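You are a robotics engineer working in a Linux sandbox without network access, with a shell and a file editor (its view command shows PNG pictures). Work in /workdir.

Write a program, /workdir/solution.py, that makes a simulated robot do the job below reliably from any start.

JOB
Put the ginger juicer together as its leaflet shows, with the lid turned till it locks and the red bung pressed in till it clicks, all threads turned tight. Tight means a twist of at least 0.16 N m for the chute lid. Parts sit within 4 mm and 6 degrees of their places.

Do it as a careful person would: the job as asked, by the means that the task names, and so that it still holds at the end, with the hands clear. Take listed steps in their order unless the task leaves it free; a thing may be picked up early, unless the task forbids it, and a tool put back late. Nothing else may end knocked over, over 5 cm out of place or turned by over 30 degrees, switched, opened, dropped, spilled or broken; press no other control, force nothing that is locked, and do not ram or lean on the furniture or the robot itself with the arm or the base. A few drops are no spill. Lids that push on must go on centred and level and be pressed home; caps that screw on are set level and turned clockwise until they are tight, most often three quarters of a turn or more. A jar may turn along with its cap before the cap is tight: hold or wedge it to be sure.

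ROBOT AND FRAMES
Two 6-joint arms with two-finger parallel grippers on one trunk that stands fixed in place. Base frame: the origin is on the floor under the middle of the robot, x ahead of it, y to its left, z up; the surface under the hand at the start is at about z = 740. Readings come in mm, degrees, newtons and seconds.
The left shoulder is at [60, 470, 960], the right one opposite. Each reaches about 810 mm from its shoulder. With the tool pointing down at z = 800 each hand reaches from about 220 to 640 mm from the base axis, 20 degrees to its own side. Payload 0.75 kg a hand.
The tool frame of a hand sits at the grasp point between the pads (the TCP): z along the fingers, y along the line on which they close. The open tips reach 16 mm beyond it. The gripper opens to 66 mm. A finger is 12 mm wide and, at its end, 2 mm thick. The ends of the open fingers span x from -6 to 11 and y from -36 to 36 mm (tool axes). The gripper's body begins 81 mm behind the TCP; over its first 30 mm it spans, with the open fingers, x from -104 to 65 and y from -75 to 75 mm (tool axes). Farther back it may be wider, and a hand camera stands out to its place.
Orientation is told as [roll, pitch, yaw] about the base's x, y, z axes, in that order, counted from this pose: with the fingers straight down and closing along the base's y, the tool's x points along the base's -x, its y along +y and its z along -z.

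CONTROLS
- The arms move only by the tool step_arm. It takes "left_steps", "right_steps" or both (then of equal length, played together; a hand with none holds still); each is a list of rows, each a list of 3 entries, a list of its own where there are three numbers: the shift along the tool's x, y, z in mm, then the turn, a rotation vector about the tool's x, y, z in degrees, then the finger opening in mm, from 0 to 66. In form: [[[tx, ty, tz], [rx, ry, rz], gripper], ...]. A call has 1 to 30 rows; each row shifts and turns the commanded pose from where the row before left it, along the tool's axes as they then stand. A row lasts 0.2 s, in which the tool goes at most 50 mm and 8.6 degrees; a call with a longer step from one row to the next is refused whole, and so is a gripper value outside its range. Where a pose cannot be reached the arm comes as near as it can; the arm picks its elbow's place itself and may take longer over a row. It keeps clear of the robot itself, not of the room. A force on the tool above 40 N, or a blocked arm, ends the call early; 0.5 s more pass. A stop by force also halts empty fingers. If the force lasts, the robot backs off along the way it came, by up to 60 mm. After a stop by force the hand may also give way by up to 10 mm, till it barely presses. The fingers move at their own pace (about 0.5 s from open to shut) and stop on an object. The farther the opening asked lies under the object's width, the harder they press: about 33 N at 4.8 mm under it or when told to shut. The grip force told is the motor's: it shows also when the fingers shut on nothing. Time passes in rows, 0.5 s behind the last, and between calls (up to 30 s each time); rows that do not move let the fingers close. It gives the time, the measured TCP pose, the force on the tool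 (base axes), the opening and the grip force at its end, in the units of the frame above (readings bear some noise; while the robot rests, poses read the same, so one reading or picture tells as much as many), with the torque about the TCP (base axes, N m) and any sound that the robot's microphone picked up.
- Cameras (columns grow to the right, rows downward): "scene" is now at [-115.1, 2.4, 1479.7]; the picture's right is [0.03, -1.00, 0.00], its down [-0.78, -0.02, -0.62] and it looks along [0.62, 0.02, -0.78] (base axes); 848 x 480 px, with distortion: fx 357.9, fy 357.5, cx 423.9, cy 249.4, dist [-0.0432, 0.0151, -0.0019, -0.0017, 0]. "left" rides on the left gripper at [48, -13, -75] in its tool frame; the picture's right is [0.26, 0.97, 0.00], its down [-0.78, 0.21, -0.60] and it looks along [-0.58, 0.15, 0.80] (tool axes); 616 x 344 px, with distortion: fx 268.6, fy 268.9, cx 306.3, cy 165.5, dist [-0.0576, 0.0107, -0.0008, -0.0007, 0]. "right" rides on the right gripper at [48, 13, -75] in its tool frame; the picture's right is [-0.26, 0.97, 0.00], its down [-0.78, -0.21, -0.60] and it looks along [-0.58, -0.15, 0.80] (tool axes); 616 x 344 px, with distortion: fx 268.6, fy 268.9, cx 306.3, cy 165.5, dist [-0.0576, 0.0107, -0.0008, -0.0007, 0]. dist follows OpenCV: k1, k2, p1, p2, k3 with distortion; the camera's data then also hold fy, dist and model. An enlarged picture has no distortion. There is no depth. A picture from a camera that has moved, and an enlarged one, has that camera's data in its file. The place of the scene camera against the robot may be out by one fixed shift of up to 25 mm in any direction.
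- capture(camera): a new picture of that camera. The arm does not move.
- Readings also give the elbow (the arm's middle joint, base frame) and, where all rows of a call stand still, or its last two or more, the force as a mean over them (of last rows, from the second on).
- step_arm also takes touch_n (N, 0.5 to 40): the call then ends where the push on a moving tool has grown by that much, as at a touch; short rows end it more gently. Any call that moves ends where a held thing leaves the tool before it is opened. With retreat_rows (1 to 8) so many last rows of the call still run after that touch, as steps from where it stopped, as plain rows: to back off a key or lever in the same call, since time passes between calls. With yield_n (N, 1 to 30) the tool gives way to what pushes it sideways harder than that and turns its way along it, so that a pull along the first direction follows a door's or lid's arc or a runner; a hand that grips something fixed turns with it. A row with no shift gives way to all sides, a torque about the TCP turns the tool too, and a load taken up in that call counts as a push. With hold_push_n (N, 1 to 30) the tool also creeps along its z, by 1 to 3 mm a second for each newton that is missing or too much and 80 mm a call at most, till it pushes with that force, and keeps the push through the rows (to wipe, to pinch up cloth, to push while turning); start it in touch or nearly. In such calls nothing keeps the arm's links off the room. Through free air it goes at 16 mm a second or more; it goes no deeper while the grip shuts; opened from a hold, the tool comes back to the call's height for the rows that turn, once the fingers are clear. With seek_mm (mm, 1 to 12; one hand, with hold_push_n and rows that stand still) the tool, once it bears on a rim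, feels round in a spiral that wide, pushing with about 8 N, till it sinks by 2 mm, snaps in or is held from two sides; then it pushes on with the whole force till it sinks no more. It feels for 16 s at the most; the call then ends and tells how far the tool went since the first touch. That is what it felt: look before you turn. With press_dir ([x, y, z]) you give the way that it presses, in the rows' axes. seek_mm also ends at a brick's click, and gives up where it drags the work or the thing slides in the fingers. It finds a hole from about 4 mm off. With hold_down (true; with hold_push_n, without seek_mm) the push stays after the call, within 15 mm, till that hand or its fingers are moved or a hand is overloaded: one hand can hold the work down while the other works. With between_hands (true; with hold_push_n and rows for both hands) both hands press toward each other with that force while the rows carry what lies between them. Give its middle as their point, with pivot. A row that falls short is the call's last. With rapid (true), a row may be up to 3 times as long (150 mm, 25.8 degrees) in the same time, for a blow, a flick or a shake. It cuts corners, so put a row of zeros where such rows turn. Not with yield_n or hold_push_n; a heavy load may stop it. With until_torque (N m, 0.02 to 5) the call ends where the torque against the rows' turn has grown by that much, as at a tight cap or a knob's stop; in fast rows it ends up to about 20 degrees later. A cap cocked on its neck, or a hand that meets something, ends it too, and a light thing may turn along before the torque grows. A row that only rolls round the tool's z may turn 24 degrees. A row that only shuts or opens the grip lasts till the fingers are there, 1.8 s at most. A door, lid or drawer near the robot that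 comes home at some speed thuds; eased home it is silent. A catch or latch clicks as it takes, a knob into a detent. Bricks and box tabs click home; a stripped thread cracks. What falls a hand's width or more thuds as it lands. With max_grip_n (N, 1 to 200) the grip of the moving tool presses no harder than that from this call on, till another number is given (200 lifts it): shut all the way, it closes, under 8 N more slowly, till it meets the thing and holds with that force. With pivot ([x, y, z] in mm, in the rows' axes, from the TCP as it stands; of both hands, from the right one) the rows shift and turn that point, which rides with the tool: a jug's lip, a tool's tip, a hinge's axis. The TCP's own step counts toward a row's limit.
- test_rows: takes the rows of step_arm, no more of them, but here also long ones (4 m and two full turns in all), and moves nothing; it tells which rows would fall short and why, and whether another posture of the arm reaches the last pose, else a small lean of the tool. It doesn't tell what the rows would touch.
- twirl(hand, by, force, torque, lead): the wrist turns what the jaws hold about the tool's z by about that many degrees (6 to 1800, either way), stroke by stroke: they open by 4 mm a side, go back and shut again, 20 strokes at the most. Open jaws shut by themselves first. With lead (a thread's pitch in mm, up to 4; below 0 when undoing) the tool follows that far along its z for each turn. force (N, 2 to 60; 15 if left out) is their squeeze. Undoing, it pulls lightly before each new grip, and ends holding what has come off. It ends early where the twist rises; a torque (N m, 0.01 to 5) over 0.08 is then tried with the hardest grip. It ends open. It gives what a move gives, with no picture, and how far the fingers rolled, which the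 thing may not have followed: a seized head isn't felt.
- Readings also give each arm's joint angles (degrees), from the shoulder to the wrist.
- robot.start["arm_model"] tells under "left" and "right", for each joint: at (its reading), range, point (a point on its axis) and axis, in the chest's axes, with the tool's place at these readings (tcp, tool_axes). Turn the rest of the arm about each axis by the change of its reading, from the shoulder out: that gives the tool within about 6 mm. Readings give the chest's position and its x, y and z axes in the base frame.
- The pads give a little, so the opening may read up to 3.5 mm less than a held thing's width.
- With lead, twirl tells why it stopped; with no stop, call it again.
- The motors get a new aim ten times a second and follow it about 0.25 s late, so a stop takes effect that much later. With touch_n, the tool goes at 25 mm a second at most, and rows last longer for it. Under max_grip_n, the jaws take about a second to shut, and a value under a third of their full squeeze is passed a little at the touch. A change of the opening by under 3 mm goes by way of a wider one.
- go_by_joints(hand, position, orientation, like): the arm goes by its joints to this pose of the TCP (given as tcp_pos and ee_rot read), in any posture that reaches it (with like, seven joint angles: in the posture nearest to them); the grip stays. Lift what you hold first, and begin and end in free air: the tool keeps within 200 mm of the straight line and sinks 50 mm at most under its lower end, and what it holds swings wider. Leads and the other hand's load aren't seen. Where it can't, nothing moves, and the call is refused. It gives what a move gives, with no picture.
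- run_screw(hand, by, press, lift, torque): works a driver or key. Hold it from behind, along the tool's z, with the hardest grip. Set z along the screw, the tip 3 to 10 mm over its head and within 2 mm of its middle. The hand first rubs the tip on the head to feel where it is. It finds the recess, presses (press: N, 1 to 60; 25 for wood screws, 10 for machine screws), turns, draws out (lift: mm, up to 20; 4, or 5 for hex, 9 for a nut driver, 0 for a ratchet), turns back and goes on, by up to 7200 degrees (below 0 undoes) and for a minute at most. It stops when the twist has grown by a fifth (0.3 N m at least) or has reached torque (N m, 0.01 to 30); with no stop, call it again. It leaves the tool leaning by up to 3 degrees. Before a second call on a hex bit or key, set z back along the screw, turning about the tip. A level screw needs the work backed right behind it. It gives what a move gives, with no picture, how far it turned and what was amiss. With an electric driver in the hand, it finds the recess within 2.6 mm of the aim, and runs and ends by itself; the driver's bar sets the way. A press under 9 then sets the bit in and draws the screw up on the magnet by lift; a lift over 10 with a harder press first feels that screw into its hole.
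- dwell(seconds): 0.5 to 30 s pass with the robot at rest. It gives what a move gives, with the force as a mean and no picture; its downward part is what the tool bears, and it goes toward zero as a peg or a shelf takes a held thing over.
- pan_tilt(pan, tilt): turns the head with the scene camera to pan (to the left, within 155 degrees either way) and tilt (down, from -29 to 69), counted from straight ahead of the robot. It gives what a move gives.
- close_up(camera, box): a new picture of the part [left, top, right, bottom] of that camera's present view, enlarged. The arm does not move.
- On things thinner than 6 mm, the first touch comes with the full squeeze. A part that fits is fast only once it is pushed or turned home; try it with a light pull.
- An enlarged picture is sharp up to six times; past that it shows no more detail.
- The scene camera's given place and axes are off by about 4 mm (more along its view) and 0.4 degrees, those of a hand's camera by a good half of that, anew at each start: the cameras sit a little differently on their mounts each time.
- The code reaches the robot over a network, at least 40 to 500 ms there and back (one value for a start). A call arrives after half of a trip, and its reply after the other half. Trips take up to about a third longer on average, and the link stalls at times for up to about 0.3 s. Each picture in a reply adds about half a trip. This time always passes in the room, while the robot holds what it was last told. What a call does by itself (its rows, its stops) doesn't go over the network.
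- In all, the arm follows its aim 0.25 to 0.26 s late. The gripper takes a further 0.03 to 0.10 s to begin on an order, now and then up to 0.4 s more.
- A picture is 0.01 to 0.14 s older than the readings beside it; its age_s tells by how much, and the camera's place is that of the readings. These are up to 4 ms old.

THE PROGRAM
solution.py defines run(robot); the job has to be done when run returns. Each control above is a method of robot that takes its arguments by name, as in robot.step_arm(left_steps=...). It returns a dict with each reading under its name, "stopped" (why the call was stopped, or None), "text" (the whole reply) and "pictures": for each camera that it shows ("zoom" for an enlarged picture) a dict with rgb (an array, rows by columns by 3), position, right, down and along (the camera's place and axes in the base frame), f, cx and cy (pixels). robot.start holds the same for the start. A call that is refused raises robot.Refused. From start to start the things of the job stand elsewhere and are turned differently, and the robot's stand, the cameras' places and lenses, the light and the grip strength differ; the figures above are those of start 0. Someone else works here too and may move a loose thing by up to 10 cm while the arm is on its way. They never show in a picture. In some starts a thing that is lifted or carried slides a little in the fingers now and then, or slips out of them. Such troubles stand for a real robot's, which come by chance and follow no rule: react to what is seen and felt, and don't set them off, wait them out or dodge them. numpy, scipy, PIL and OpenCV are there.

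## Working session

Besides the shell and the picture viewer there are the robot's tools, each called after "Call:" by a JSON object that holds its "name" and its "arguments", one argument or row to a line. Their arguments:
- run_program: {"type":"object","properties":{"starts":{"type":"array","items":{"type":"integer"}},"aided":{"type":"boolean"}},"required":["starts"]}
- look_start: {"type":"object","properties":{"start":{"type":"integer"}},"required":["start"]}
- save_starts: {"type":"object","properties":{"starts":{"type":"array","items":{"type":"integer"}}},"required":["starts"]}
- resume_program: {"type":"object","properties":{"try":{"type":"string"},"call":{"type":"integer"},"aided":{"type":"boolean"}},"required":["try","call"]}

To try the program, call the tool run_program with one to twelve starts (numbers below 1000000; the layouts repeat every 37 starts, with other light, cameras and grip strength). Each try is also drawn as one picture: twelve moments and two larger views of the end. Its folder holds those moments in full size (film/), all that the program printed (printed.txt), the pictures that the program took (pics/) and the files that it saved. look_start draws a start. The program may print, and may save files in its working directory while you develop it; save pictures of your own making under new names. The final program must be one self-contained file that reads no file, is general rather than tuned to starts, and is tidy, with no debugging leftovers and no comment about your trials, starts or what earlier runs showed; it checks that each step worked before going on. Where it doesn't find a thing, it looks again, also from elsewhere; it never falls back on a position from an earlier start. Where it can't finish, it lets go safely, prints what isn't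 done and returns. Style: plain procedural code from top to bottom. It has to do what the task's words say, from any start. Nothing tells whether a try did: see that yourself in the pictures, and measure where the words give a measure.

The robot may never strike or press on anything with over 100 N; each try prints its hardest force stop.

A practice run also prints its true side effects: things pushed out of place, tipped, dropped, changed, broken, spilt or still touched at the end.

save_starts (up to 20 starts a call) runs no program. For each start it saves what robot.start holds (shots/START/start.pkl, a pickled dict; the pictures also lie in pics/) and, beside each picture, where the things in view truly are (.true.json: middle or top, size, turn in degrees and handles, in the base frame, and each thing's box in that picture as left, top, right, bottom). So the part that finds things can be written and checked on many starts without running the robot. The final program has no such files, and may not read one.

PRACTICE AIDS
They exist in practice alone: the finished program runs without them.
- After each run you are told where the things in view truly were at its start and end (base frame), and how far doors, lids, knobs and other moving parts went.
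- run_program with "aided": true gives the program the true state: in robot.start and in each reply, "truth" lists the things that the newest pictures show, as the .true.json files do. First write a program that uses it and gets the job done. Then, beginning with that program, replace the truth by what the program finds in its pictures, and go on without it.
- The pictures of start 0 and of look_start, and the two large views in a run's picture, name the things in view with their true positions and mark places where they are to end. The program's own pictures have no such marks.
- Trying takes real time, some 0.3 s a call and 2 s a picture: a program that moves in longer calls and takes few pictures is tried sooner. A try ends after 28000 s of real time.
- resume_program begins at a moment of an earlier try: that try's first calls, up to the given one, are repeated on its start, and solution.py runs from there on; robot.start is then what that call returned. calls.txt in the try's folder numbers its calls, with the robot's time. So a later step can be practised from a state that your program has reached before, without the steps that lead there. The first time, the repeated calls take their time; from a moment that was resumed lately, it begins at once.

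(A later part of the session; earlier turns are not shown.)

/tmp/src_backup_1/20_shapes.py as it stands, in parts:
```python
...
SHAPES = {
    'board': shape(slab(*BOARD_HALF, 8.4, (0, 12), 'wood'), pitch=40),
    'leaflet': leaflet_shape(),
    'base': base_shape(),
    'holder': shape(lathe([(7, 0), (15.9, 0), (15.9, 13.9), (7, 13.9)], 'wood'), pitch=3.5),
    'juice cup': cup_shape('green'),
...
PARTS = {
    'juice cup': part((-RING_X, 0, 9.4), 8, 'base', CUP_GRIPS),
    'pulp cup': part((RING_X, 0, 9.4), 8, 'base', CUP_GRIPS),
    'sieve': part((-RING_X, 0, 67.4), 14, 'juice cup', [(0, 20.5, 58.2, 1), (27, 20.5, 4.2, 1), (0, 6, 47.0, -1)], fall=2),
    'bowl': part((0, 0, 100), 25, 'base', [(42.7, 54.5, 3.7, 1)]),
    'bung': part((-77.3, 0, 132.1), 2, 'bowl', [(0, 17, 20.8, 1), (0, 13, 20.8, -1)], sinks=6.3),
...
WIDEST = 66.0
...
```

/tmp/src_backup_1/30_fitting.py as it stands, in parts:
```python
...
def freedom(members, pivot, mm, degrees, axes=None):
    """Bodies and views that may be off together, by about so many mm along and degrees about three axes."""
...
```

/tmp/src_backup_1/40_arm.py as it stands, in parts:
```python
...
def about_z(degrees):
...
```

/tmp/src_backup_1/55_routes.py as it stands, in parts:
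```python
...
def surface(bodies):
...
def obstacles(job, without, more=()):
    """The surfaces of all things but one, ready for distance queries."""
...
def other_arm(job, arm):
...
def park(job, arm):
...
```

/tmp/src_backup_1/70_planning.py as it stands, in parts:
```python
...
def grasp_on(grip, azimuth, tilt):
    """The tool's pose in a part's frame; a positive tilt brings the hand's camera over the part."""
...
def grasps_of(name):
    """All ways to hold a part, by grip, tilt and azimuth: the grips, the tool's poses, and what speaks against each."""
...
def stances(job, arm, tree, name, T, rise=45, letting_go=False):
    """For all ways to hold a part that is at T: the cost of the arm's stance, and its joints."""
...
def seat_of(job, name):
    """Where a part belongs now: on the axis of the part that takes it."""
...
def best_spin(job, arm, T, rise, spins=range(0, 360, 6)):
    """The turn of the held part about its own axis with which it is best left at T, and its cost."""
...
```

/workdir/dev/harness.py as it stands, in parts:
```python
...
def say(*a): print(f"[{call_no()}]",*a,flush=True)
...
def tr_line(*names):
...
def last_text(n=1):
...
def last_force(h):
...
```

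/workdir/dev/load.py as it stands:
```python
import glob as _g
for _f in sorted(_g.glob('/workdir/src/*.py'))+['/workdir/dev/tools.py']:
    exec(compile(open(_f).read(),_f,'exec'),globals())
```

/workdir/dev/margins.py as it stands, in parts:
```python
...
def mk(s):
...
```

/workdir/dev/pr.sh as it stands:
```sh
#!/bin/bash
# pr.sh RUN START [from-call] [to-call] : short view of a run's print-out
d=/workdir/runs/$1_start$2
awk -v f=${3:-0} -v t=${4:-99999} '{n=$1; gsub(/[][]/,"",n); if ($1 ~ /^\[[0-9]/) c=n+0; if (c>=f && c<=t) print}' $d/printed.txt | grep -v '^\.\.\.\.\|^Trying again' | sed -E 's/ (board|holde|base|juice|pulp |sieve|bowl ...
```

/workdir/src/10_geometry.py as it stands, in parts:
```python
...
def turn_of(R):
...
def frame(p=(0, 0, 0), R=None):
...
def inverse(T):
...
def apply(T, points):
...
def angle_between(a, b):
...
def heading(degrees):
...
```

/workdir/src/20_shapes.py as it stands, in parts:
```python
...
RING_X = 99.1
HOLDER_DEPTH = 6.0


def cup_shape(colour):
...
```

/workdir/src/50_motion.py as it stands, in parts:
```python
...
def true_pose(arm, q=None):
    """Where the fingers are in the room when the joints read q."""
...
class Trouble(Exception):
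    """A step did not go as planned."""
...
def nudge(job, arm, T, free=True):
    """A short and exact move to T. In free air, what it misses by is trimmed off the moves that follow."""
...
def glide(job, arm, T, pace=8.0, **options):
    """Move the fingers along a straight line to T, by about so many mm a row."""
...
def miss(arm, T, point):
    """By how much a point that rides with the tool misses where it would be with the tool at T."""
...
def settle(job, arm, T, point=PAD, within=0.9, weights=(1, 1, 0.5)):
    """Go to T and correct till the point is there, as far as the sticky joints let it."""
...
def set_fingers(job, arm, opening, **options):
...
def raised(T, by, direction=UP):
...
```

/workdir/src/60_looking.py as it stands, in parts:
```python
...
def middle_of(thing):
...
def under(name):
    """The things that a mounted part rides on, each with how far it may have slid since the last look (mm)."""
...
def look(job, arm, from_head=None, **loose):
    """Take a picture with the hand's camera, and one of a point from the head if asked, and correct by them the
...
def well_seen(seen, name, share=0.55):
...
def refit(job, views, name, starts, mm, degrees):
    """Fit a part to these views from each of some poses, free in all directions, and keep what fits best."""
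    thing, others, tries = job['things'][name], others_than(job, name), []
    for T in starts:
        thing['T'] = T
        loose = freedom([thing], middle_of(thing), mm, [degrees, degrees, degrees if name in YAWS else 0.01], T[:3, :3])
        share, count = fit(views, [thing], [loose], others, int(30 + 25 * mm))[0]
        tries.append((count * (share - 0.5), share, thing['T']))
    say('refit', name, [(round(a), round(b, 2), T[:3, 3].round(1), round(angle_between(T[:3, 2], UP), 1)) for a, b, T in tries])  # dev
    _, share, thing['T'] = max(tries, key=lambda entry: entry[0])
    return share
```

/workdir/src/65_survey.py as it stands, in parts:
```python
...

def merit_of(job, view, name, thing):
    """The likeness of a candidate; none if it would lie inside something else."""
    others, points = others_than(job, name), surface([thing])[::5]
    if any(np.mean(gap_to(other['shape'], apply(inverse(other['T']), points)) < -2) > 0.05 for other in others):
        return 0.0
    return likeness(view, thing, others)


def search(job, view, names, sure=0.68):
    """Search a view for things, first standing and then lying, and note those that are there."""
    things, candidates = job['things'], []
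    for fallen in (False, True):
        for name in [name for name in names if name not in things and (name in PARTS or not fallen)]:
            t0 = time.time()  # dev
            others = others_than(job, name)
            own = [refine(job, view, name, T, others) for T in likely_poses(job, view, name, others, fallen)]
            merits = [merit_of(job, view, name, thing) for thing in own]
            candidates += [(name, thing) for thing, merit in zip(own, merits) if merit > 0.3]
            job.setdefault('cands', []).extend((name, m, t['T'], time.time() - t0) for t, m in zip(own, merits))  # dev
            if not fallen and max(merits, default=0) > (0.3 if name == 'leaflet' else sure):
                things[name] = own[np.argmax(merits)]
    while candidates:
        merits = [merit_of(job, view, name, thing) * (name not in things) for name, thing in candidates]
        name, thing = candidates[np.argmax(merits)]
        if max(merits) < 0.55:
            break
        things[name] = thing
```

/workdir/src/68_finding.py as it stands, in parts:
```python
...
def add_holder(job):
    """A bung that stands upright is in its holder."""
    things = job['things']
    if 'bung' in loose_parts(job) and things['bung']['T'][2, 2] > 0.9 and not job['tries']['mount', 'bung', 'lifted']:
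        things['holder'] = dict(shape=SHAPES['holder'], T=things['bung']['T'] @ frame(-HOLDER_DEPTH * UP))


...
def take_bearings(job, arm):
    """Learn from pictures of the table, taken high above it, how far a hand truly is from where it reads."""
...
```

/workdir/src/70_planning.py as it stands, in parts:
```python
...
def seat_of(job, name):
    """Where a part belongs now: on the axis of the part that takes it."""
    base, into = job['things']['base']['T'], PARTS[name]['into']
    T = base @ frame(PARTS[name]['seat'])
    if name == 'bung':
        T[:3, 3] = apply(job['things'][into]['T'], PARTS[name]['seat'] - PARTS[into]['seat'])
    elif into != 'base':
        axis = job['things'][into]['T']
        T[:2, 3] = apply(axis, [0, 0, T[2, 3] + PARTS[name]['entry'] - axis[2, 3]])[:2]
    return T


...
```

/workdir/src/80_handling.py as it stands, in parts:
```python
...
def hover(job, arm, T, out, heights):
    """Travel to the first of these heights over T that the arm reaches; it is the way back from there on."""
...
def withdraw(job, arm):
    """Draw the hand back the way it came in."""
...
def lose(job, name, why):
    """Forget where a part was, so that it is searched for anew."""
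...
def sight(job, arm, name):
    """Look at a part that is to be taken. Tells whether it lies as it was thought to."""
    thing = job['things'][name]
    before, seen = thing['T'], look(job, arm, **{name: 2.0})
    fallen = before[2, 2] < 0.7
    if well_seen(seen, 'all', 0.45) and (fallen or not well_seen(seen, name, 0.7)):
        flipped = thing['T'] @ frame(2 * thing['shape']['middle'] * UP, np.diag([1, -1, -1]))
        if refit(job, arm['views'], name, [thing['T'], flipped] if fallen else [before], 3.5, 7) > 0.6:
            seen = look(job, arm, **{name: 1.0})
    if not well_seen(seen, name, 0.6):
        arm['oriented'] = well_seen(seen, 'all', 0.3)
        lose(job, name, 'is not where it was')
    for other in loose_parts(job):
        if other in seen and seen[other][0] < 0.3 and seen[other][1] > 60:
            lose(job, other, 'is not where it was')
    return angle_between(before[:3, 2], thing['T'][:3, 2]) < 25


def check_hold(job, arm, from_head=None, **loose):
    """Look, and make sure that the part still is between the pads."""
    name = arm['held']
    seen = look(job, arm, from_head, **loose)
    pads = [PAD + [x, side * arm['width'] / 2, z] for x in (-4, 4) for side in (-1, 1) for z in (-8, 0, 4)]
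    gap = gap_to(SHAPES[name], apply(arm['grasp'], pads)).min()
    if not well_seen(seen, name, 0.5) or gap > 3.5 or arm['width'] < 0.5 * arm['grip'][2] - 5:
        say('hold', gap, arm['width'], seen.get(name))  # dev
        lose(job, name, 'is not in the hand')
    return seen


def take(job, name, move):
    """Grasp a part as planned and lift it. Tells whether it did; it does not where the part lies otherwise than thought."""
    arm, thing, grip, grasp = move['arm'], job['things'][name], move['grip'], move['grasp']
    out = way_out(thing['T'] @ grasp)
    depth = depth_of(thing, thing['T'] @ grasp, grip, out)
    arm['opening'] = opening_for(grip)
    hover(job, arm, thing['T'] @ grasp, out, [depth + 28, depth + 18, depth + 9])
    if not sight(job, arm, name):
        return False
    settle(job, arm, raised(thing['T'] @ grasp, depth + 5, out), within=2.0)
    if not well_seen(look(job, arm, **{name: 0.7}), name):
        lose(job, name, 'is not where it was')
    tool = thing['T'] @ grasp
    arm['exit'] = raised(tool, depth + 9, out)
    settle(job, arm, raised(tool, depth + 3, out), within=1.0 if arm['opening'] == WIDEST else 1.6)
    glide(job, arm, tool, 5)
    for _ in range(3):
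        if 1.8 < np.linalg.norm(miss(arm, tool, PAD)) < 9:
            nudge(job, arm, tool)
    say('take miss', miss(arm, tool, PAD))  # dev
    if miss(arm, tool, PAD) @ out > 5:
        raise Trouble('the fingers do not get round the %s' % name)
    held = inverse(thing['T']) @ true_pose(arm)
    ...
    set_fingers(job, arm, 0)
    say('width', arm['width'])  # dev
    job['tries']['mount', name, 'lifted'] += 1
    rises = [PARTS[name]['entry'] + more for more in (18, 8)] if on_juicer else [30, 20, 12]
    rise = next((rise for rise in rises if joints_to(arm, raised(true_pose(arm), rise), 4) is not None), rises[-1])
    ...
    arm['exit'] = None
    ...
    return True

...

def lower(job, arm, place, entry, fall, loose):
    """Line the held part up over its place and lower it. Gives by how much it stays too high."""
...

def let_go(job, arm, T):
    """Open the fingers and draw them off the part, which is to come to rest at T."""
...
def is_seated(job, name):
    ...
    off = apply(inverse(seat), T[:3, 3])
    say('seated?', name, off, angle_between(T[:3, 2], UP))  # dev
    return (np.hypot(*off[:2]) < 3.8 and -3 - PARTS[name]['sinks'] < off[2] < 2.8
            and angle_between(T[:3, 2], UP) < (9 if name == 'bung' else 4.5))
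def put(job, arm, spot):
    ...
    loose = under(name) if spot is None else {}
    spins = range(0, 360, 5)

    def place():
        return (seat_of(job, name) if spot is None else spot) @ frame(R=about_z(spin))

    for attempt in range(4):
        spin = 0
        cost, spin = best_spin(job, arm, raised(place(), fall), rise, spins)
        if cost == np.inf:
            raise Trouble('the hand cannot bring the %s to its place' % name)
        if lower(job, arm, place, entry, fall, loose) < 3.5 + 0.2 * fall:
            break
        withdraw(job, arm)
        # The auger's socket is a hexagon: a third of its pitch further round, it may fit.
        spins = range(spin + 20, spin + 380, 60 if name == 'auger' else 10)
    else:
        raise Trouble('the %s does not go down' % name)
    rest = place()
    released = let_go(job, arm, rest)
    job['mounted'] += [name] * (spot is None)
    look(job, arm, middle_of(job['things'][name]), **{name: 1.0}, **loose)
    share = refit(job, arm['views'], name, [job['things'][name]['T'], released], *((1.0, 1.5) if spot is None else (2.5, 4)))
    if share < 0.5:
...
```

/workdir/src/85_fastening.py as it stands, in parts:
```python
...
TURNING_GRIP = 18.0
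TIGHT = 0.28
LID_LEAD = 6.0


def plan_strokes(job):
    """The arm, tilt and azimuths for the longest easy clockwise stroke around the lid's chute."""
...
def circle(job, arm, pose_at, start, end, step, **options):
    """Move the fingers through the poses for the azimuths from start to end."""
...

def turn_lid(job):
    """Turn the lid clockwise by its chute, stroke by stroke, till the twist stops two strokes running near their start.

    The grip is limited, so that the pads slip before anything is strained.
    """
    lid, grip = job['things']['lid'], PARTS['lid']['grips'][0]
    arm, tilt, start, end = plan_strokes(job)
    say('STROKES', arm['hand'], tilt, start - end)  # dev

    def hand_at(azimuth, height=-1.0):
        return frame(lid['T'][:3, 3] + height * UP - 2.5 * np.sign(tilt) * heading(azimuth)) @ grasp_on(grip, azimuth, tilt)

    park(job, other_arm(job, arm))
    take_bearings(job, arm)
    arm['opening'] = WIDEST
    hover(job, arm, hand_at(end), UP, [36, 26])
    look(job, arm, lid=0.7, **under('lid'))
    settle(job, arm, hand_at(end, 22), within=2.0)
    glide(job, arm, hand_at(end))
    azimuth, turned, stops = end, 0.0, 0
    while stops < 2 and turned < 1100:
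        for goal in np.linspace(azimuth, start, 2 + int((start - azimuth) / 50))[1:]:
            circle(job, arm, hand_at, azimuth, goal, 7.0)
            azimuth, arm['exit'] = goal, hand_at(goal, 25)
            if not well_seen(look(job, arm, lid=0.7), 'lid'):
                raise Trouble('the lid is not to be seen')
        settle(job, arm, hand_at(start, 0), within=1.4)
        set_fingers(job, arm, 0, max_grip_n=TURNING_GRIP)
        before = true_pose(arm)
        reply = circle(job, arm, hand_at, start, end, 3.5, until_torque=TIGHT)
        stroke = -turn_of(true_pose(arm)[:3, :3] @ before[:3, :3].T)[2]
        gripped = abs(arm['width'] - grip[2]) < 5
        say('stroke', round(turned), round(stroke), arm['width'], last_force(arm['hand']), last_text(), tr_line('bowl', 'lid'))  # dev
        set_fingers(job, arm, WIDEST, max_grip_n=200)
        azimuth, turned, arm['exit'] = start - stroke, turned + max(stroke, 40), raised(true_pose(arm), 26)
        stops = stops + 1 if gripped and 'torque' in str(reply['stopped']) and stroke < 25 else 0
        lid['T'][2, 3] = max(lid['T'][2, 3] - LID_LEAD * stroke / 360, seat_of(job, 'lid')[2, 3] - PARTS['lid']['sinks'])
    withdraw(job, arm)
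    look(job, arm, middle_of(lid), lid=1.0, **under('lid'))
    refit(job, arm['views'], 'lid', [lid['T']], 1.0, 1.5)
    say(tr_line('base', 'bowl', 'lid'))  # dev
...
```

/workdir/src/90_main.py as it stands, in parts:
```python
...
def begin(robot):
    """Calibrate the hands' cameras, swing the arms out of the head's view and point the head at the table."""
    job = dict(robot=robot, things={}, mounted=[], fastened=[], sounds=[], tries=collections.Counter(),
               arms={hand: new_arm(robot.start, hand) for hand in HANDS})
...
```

```bash
cd /workdir; cp -r src /tmp/src_v1; python - <<'E'
import re
def sub(f,a,b):
    s=open(f).read(); assert s.count(a)==1,(f,a,s.count(a)); open(f,'w').write(s.replace(a,b))
H='src/80_handling.py'
s=open(H).read()
i=s.index('def lower(job'); j=s.index('def let_go(')
s=s[:i]+'''def hand_for(arm, T, height):
    """Where the hand is when the part that it holds is so high over T."""
    return raised(T @ arm['grasp'], height)


def foot_of(arm):
    return inverse(arm['grasp'])[:3, 3]


def too_high(arm, T, height):
    return miss(arm, hand_for(arm, T, height), foot_of(arm))[2]


def line_up(job, arm, place, entry, fall, loose):
    """Bring the held part over its place and start it into what takes it. Tells whether it went in."""
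    hover(job, arm, hand_for(arm, place(), entry), UP, [20, 13, 7])
    for height in (entry + 7, entry + 3):
        check_hold(job, arm, apply(place(), entry * UP) if loose else None, **loose)
        settle(job, arm, hand_for(arm, place(), height), foot_of(arm), within=2.0 if height > entry + 5 or not loose else 0.9)
        say('hover miss', miss(arm, hand_for(arm, place(), height), foot_of(arm)))  # dev
    arm['exit'] = hand_for(arm, place(), entry + 10)
    if entry - fall < 15:
        return True
    glide(job, arm, hand_for(arm, place(), entry - 9), 4)
    look(job, arm)
    say('entry miss', miss(arm, hand_for(arm, place(), entry - 9), foot_of(arm)))  # dev
    return too_high(arm, place(), entry - 9) < 7.5


def set_down(job, arm, T, fall):
    """Lower the held part till it is as near to T as it is let fall. Tells whether it got there."""
    if too_high(arm, T, fall) > 7:
        glide(job, arm, hand_for(arm, T, fall), 4)
    for beyond in (0.5, 2.0, 4.0):
        if 0.7 + 0.4 * fall < too_high(arm, T, fall) < 16 - 4 * beyond:
            nudge(job, arm, hand_for(arm, T, fall - beyond), False)
    look(job, arm)
    say('seat miss', arm['held'], miss(arm, hand_for(arm, T, fall), foot_of(arm)))  # dev
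    return too_high(arm, T, fall) < 3.5 + 0.1 * fall


def turn_onto_shaft(job, arm, T):
    """Turn the auger over the end of the hexagon shaft, a third of a side at a time, till it goes down.

    Gives the turn at which it did, or None.
    """
    spin, spins, fall = 0, [-40, -20, 20, 40], PARTS['auger']['fall']
    while spins:
        glide(job, arm, hand_for(arm, T @ frame(R=about_z(spin)), SHAFT_END + 5), 4)
        cost, spin = best_spin(job, arm, raised(T, fall), 30, spins)
        if cost == np.inf:
            break
        turned = T @ frame(R=about_z(spin))
        glide(job, arm, hand_for(arm, turned, SHAFT_END + 5))
        arm['exit'] = hand_for(arm, turned, PARTS['auger']['entry'] + 5)
        check_hold(job, arm)
        settle(job, arm, hand_for(arm, turned, SHAFT_END + 3), foot_of(arm), within=1.3)
        if set_down(job, arm, turned, fall):
            return spin
        spins = [other for other in spins if (other - spin) % 60]


'''+s[j:]
i=s.index('    spins = range(0, 360, 5)\n'); j=s.index('    rest = place()')
s=s[:i]+'''    spins = range(0, 360, 5)

    def place():
        return (seat_of(job, name) if spot is None else spot) @ frame(R=about_z(spin))

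    for attempt in range(3):
        spin = 0
        cost, spin = best_spin(job, arm, raised(place(), fall), rise, spins)
        if cost == np.inf:
            raise Trouble('the hand cannot bring the %s to its place' % name)
        if line_up(job, arm, place, entry, fall, loose):
            further = 0 if set_down(job, arm, place(), fall) else None
            if further is None and name == 'auger' and spot is None:
                further = turn_onto_shaft(job, arm, place())
            if further is not None:
                spin += further
                break
        withdraw(job, arm)
        spins = [other for other in spins if abs(other - spin) > 5]
    else:
        raise Trouble('the %s does not go down' % name)
'''+s[j:]
open(H,'w').write(s)
sub(H,"""    before, seen = thing['T'], look(job, arm, **{name: 2.0})
    fallen = before[2, 2] < 0.7
""","""    before, fallen = thing['T'], thing['T'][2, 2] < 0.7
    seen = look(job, arm, middle_of(thing) if fallen else None, **{name: 2.0})
""")
sub(H,"gap > 3.5 or arm['width'] < 0.5 * arm['grip'][2] - 5:","gap > 3.5 or is_empty(arm):")
sub(H,'''def check_hold(job''','''def is_empty(arm):
    return arm['width'] < max(0.5 * arm['grip'][2] - 5, 0.3)


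def check_hold(job''')
sub(H,"""    if not sight(job, arm, name):
        return False
""","""    if not sight(job, arm, name):
        return False
    if is_seated(job, name):
        job['mounted'].append(name)
        return False
""")
sub(H,"""    job['tries']['mount', name, 'lifted'] += 1
""","""    if is_empty(arm):
        lose(job, name, 'is not between the fingers')
    job['lifted'].add(name)
""")
sub(H,'''    """Grasp a part as planned and lift it. Tells whether it did; it does not where the part lies otherwise than thought."""''',
'''    """Grasp a part as planned and lift it; not if it lies otherwise than thought or is on its seat. Tells whether it did."""''')
sub(H,"    say('seated?', name, off, angle_between(T[:3, 2], UP))  # dev\n","    if np.linalg.norm(off) < 30: say('seated?', name, off, angle_between(T[:3, 2], UP))  # dev\n")
sub('src/68_finding.py',"not job['tries']['mount', 'bung', 'lifted']","'bung' not in job['lifted']")
sub('src/90_main.py',"fastened=[], sounds=[], tries=collections.Counter(),","fastened=[], lifted=set(), lid_turn=0.0, sounds=[], tries=collections.Counter(),")
sub('src/20_shapes.py',"HOLDER_DEPTH = 6.0\n","HOLDER_DEPTH = 6.0\nSHAFT_END = 13.0\n")
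sub('src/60_looking.py',"tries.append((count * (share - 0.5), share, thing['T']))","tries.append((count * (share - 0.5) * (0.8 if tries else 1), share, thing['T']))")
sub('src/60_looking.py','''"""Fit a part to these views from each of some poses, free in all directions, and keep what fits best."""''','''"""Fit a part to these views from each of some poses, the likeliest first, and keep what fits best."""''')
sub('src/70_planning.py','''        T[:2, 3] = apply(axis, [0, 0, T[2, 3] + PARTS[name]['entry'] - axis[2, 3]])[:2]
''','''        mouth = apply(axis, [0, 0, T[2, 3] + PARTS[name]['entry'] - axis[2, 3]])[:2]
        T[:2, 3] += (mouth - T[:2, 3]) * (0.4 if name == 'auger' else 1)
''')
sub('src/70_planning.py','''"""Where a part belongs now: on the axis of the part that takes it."""''','''"""Where a part belongs now: on the axis of the part that takes it; the auger also has to meet the shaft."""''')
# lost parts on the juicer
S='src/65_survey.py'
sub(S,'''def merit_of(''','''def on_the_juicer(job, view, name, others):
    """Candidates for a part that has left the hand, and may have stayed on its seat or on the way down to it."""
    if name not in job['lifted'] or PARTS[name]['into'] not in ['base'] + job['mounted']:
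        return []
    candidates = [dict(shape=SHAPES[name], T=raised(seat_of(job, name), height) @ frame(R=about_z(spin)))
                  for height in range(0, PARTS[name]['entry'] + 4, 9) for spin in ((0, 180) if name == 'auger' else (0,))]
    for thing in candidates:
        fit([view], [thing], [freedom([thing], middle_of(thing), [1.5, 1.5, 3], [4, 4, 60 if name == 'auger' else 0.01])], others, 60)
    return candidates


def merit_of(''')
sub(S,'''            merits = [merit_of(job, view, name, thing) for thing in own]
            candidates +=''','''            own += [] if fallen else on_the_juicer(job, view, name, others)
            merits = [merit_of(job, view, name, thing) for thing in own]
            candidates +=''')
# the lid
F='src/85_fastening.py'
sub(F,"TIGHT = 0.28\nLID_LEAD = 6.0\n","TIGHT = 0.24\nLID_TRAVEL = 180.0\nSHORT_STROKE = 34.0\n")
s=open(F).read()
i=s.index('def turn_lid(job)')
s=s[:i]+'''def turn_lid(job):
    """Turn the lid clockwise by its chute, stroke by stroke, till the twist has stopped two strokes at the thread's end.

    Near that end the strokes are short, because pads that slip on for long lever the bowl off the base.
    """
    lid, grip, sinks = job['things']['lid'], PARTS['lid']['grips'][0], PARTS['lid']['sinks']
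    arm, tilt, start, end = plan_strokes(job)
    say('STROKES', arm['hand'], tilt, start - end)  # dev

    def hand_at(azimuth, height=-1.0):
        return frame(lid['T'][:3, 3] + height * UP - 2.5 * np.sign(tilt) * heading(azimuth)) @ grasp_on(grip, azimuth, tilt)

    park(job, other_arm(job, arm))
    take_bearings(job, arm)
    arm['opening'] = WIDEST
    azimuth, stops = (start + end) / 2, 0
    hover(job, arm, hand_at(azimuth), UP, [36, 26])
    look(job, arm, lid=0.7, **under('lid'))
    settle(job, arm, hand_at(azimuth, 22), within=2.0)
    glide(job, arm, hand_at(azimuth))
    for _ in range(5 + int(LID_TRAVEL / (start - end))):
        half = np.clip(LID_TRAVEL + 15 - job['lid_turn'], min(SHORT_STROKE, start - end), start - end) / 2
        first, last = (start + end) / 2 + half, (start + end) / 2 - half
        for goal in np.linspace(azimuth, first, 2 + int(abs(first - azimuth) / 60))[1:]:
            circle(job, arm, hand_at, azimuth, goal, 7.0)
            azimuth, arm['exit'] = goal, hand_at(goal, 25)
            if not well_seen(look(job, arm, lid=0.7), 'lid'):
                raise Trouble('the lid is not to be seen')
        settle(job, arm, hand_at(first, 0), within=1.4)
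        set_fingers(job, arm, 0, max_grip_n=TURNING_GRIP)
        before = true_pose(arm)
        reply = circle(job, arm, hand_at, first, last, 3.5, until_torque=TIGHT)
        stroke = -turn_of(true_pose(arm)[:3, :3] @ before[:3, :3].T)[2]
        gripped = abs(arm['width'] - grip[2]) < 5
        say('stroke', round(job['lid_turn']), round(stroke), arm['width'], last_force(arm['hand']), last_text(), tr_line('bowl', 'lid'))  # dev
        set_fingers(job, arm, WIDEST, max_grip_n=200)
        azimuth, arm['exit'] = first - stroke, raised(true_pose(arm), 26)
        job['lid_turn'] += stroke * gripped
        stops += gripped and 'torque' in str(reply['stopped']) and job['lid_turn'] > LID_TRAVEL - 5
        lid['T'][2, 3] = max(lid['T'][2, 3] - sinks * stroke / LID_TRAVEL, seat_of(job, 'lid')[2, 3] - sinks)
        if stops == 2:
            break
    withdraw(job, arm)
    look(job, arm, middle_of(lid), lid=1.0, **under('lid'))
    refit(job, arm['views'], 'lid', [lid['T']], 1.0, 1.5)
    say(tr_line('base', 'bowl', 'lid'))  # dev
    if stops < 2 or not is_seated(job, 'lid'):
        raise Trouble('the lid does not get tight')
    job['fastened'].append('lid')
'''
open(F,'w').write(s)
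E
cat >> dev/harness.py <<'E'
_ls=load_state
def load_state(path):
    d=_ls(path); d.setdefault('lifted',{k[1] for k in d['tries'] if len(k)==3}); d.setdefault('lid_turn',0.0); return d
E
ls runs/032_start22/state* runs/032_start30/state* runs/032_start3/state*
```

```text
runs/032_start22/state010.pkl
runs/032_start22/state038.pkl
runs/032_start22/state070.pkl
runs/032_start22/state091.pkl
runs/032_start22/state119.pkl
runs/032_start22/state132.pkl
runs/032_start22/state158.pkl
runs/032_start22/state179.pkl
runs/032_start22/state204.pkl
runs/032_start22/state218.pkl
runs/032_start22/state242.pkl
runs/032_start22/state269.pkl
runs/032_start22/state297.pkl
runs/032_start22/state321.pkl
runs/032_start22/state377.pkl
runs/032_start22/state389.pkl
runs/032_start22/state397.pkl
runs/032_start22/state405.pkl
runs/032_start22/state413.pkl
runs/032_start22/state421.pkl
runs/032_start22/state429.pkl
runs/032_start22/state437.pkl
runs/032_start22/state445.pkl
runs/032_start22/state453.pkl
runs/032_start3/state010.pkl
runs/032_start3/state042.pkl
runs/032_start3/state069.pkl
runs/032_start3/state096.pkl
runs/032_start3/state117.pkl
runs/032_start3/state145.pkl
runs/032_start3/state171.pkl
runs/032_start3/state188.pkl
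runs/032_start3/state218.pkl
runs/032_start3/state243.pkl
runs/032_start3/state278.pkl
runs/032_start3/state303.pkl
runs/032_start3/state328.pkl
runs/032_start3/state352.pkl
runs/032_start3/state379.pkl
runs/032_start3/state399.pkl
runs/032_start3/state431.pkl
runs/032_start3/state591.pkl
runs/032_start3/state618.pkl
runs/032_start3/state648.pkl
runs/032_start3/state673.pkl
runs/032_start30/state008.pkl
runs/032_start30/state032.pkl
runs/032_start30/state054.pkl
runs/032_start30/state087.pkl
runs/032_start30/state111.pkl
runs/032_start30/state136.pkl
runs/032_start30/state161.pkl
runs/032_start30/state175.pkl
runs/032_start30/state199.pkl
runs/032_start30/state224.pkl
runs/032_start30/state278.pkl
runs/032_start30/state300.pkl
runs/032_start30/state320.pkl
runs/032_start30/state340.pkl
runs/032_start30/state360.pkl
runs/032_start30/state380.pkl
runs/032_start30/state400.pkl
runs/032_start30/state420.pkl
runs/032_start30/state440.pkl
```

```bash
cd /workdir; export OMP_NUM_THREADS=1 OPENBLAS_NUM_THREADS=1; cat > dev/early.py <<'E'
exec(open('/workdir/dev/margins.py').read().split('for s in map')[0])
def take_cost(job,name):
    tree=obstacles(job,name)
    return min((grasps_of(name)[2]+stances(job,arm,tree,name,job['things'][name]['T'])[0]).min() for arm in job['arms'].values())
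def later(job,name):
    things=dict(job['things'])
    for other in itertools.takewhile(lambda n:n!=name,PARTS):
        things[other]=dict(shape=SHAPES[other],T=things['base']['T']@frame(PARTS[other]['seat']))
    return dict(job,things=things)
if __name__=='__main__':
 for s in map(int,sys.argv[1:]):
  job=mk(s); th=job['things']
  if s==22: job['things']=th={n:dict(shape=SHAPES[n],T=t['T']) for n,t in pickle.load(open('/workdir/runs/032_start22/state010.pkl','rb'))['things'].items()}
  out=[]
  for n in PARTS:
    if n in th:
      d=np.linalg.norm((th[n]['T']-th['base']['T'])[:2,3])
      b=take_cost(later(job,n),n)
      if b>2.5: out.append(f"{n}: d{d:.0f} now {take_cost(job,n):.1f} later {b:.1f}")
  print(s,'; '.join(out),flush=True)
E
(python dev/early.py $(seq 0 2 36) > /tmp/e0.txt &  python dev/early.py $(seq 1 2 36) > /tmp/e1.txt; wait); cat /tmp/e0.txt /tmp/e1.txt | sort -n | grep ':'
```

```text
7 juice cup: d167 now 3.0 later 3.0
9 juice cup: d246 now 14.4 later 14.4
13 juice cup: d123 now inf later inf
22 hopper: d232 now inf later inf
28 juice cup: d214 now 5.3 later 5.3
30 juice cup: d120 now 6.3 later 6.3
32 pusher: d174 now 3.6 later 4.7
```

```bash
cd /workdir; export OMP_NUM_THREADS=1 OPENBLAS_NUM_THREADS=1; python - <<'E'
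import pickle,numpy as np
a=pickle.load(open('/workdir/runs/032_start22/state010.pkl','rb'))['things']; b=pickle.load(open('/workdir/runs/032_start22/state389.pkl','rb'))['things']
print(a['hopper']['T'].round(2),b['hopper']['T'].round(2),a['base']['T'][:3,3],a['leaflet']['T'][:3,3])
T={n:t['T'] for n,t in a.items()}; T['hopper']=b['hopper']['T']; pickle.dump(T,open('/tmp/things22.pkl','wb'))
E
sed -i '/if s==22/d' dev/early.py; python dev/early.py 22; python dev/margins.py hopper 22;  bash dev/pr.sh 032 22 0 10; bash dev/pr.sh 032 22 377 381
```

```text
[[ 9.9000e-01 -1.1000e-01  6.0000e-02  7.2745e+02]
 [ 1.0000e-01  4.0000e-01 -9.1000e-01 -1.5380e+01]
 [ 8.0000e-02  9.1000e-01  4.1000e-01  7.5885e+02]
 [ 0.0000e+00  0.0000e+00  0.0000e+00  1.0000e+00]] [[ 9.2000e-01  0.0000e+00  3.9000e-01  6.1747e+02]
 [-0.0000e+00  1.0000e+00 -0.0000e+00  2.5330e+01]
 [-3.9000e-01  0.0000e+00  9.2000e-01  7.4701e+02]
 [ 0.0000e+00  0.0000e+00  0.0000e+00  1.0000e+00]] [497.74498547  18.44751777 752.00003629] [720.64945798  13.30757231 740.0001996 ]
22 hopper: d120 now inf later inf
22 [617.47  25.33 747.01] [ 0.39 -0.    0.92] [497.74  18.45] [720.65  13.31]
left -5.7 (0, 27) -64 -57 -0.28 True [-33.0, 66.0, 47.0, -43.0, 27.0, 34.0] {'base': [13.0, 1.0]}
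left -6.0 (0, 27) -64 -40 -0.2 True [-38.0, 64.0, 47.0, -4.0, 23.0, -11.0] {'base': [18.0, 1.0]}
left -6.5 (0, 27) -78 -18 -0.1 True [-44.0, 65.0, 53.0, 67.0, 23.0, -88.0] {'base': [29.0, 1.0], 'grou': [20.0, 11.0]}
left -6.5 (0, 27) 68 -38 0.2 True [-38.0, 62.0, 55.0, 0.0, 14.0, 165.0] {'base': [16.0, 1.0], 'grou': [20.0, 3.0]}
left -6.6 (0, 27) 68 -20 0.1 True [-43.0, 66.0, 46.0, 35.0, 30.0, 124.0] {'base': [27.0, 0.0], 'grou': [20.0, 10.0]}
left -9.5 (0, 27) -78 -51 -0.28 True [-33.0, 63.0, 61.0, -109.0, 17.0, 100.0] {'base': [11.0, 1.0], 'grou': [20.0, -3.0]}
[10] SURVEY missing [] fix [-7.96 12.13] hopper:e118
[10] STEP [('mount', 'juice cup')] 41
[10] PLAN juice cup left (0, 58, 56.8, 1) tilt 22 cost 0.2 
[377] look l cage=0.51/124 all=0.84/1673 shift [0.1 0.1 0.3 -0. 0. -0.1] lid: e [-1. 0. 0.7] tilt 0.1/0 foot 905.0
[377] refit lid [(144, 0.86, ([496. , 19.9, 905.]), 0.0)]
[377] base:[492.0, 30.0, 816.0] y-90 t0 [752.0, 880.0] bowl:[499.0, 32.0, 883.0] y-91 t0 [852.0, 914.0] lid:[489.0, 32.0, 931.0] y19 t0 [905.0, 957.0]
[377] seated? lid [-0.14 -0.74 -3.02] 0.036225491939333186
[377] STEP [('mount', 'hopper')] 148
[380] look l auger=0.59/144 all=0.80/1391 shift [-1. -0.3 0.3 0.1 -0.3 -0.1] lid: e [-0.9 0.1 0.6] tilt 0.0/0 foot 905.0
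[380] SURVEY missing [] fix [-7.96 12.13] 
[380] TROUBLE no hand can take the hopper to its place ['taken']
```

View /workdir/runs/032_start22/survey010.jpg

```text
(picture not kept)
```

```bash
cd /workdir; export OMP_NUM_THREADS=1 OPENBLAS_NUM_THREADS=1; cat > /tmp/sh.py <<'E'
__name__='x'
exec(open('/workdir/dev/early.py').read())
for s,n in ((13,'juice cup'),(22,'hopper'),(30,'juice cup'),(9,'juice cup'),(28,'juice cup')):
    job=mk(s); B=job['things']['base']['T']; print(s,B[:2,3],job['things'][n]['T'][:3,3].round(),job['things'][n]['T'][:3,2].round(2))
    for dx in (0,-25,-45):
        row=[]
        for dy in (-140,-110,-80,-45,0,45,80,110,140):
            job['things']['base']['T']=frame([dx,dy,0])@B
            pts=surface([job['things']['base']]); free=obstacles(job,'base').query(pts)[0].min()
            row.append(f"{take_cost(job,n):5.1f}/{free:3.0f}")
        print(dx,' '.join(row))
E
python /tmp/sh.py
```

```text
13 [543.73 140.01] [657.  93. 750.] [ 0.37 -0.03  0.93]
0   3.7/  0   3.8/  0   inf/ 23   inf/ 28   inf/ 29   inf/ 30   9.5/ 31   3.3/ 31   3.4/ 12
-25   3.7/  1   3.7/  2   4.4/ 10   inf/  9   inf/ 15   inf/ 14   8.3/  6   3.4/  6   3.4/  5
-45   3.3/  0   3.7/  1   3.7/  1   9.9/  1  10.2/  0   9.0/  0   7.5/  1   3.3/  0   3.2/  0
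22 [497.74  18.45] [617.  25. 747.] [ 0.39 -0.    0.92]
0   6.4/ 21   8.7/ 45   9.7/ 44  11.3/ 44   inf/ 43   inf/ 16   inf/  0   inf/  0   inf/  0
-25   6.4/ 21   8.7/ 32   8.7/ 25   9.7/ 25   inf/ 25   inf/ 17   inf/  0   inf/  0   inf/  0
-45   6.4/ 16   8.7/ 14   8.7/  6   9.0/  6  10.6/  6   inf/  0   inf/  1   inf/  0  10.9/  0
30 [497.35 144.94] [616. 126. 749.] [ 0.33 -0.03  0.95]
0   0.5/  0   0.7/ 12   0.7/ 31   1.9/ 32   6.3/ 24   9.1/  0   2.4/  1   0.9/  0   0.5/  0
-25   0.5/  0   0.5/  1   0.7/ 28   1.7/ 47   2.2/ 21   2.7/  0   1.4/  0   0.9/  0   0.5/  0
-45   0.5/  0   0.5/  0   0.5/ 26   0.7/ 28   0.7/ 21   1.7/  0   1.1/  0   0.5/  0   0.5/  0
9 [589.5  80. ] [ 717. -130.  747.] [0.26 0.   0.97]
0   inf/ 26   inf/ 26  14.6/ 26  14.4/ 26  14.4/ 26  14.4/  1  14.4/  0  14.4/  0  14.4/  0
-25   inf/  7  15.8/  7  14.4/  1  14.4/  2  14.4/  7  14.4/  6  14.4/  0  14.4/  0  14.4/  0
-45   inf/  0  14.4/  1  14.4/  0  14.4/  0  14.4/  0  14.4/  1  14.4/  1  14.4/  2  14.4/  1
28 [590.5   32.04] [ 704. -149.  749.] [ 0.33 -0.01  0.95]
0   inf/  0   6.0/  0   5.3/  0   5.3/ 25   5.3/ 29   5.3/ 20   5.3/  4   5.3/  2   5.3/  1
-25  11.7/  0   5.3/  0   5.3/  1   5.3/  5   5.3/  4   5.3/  2   5.3/  1   5.3/  0   5.3/  0
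-45   5.3/  0   5.3/  0   5.3/  0   5.3/  1   5.3/  0   5.3/  0   5.3/  0   5.3/  0   5.3/  0
```

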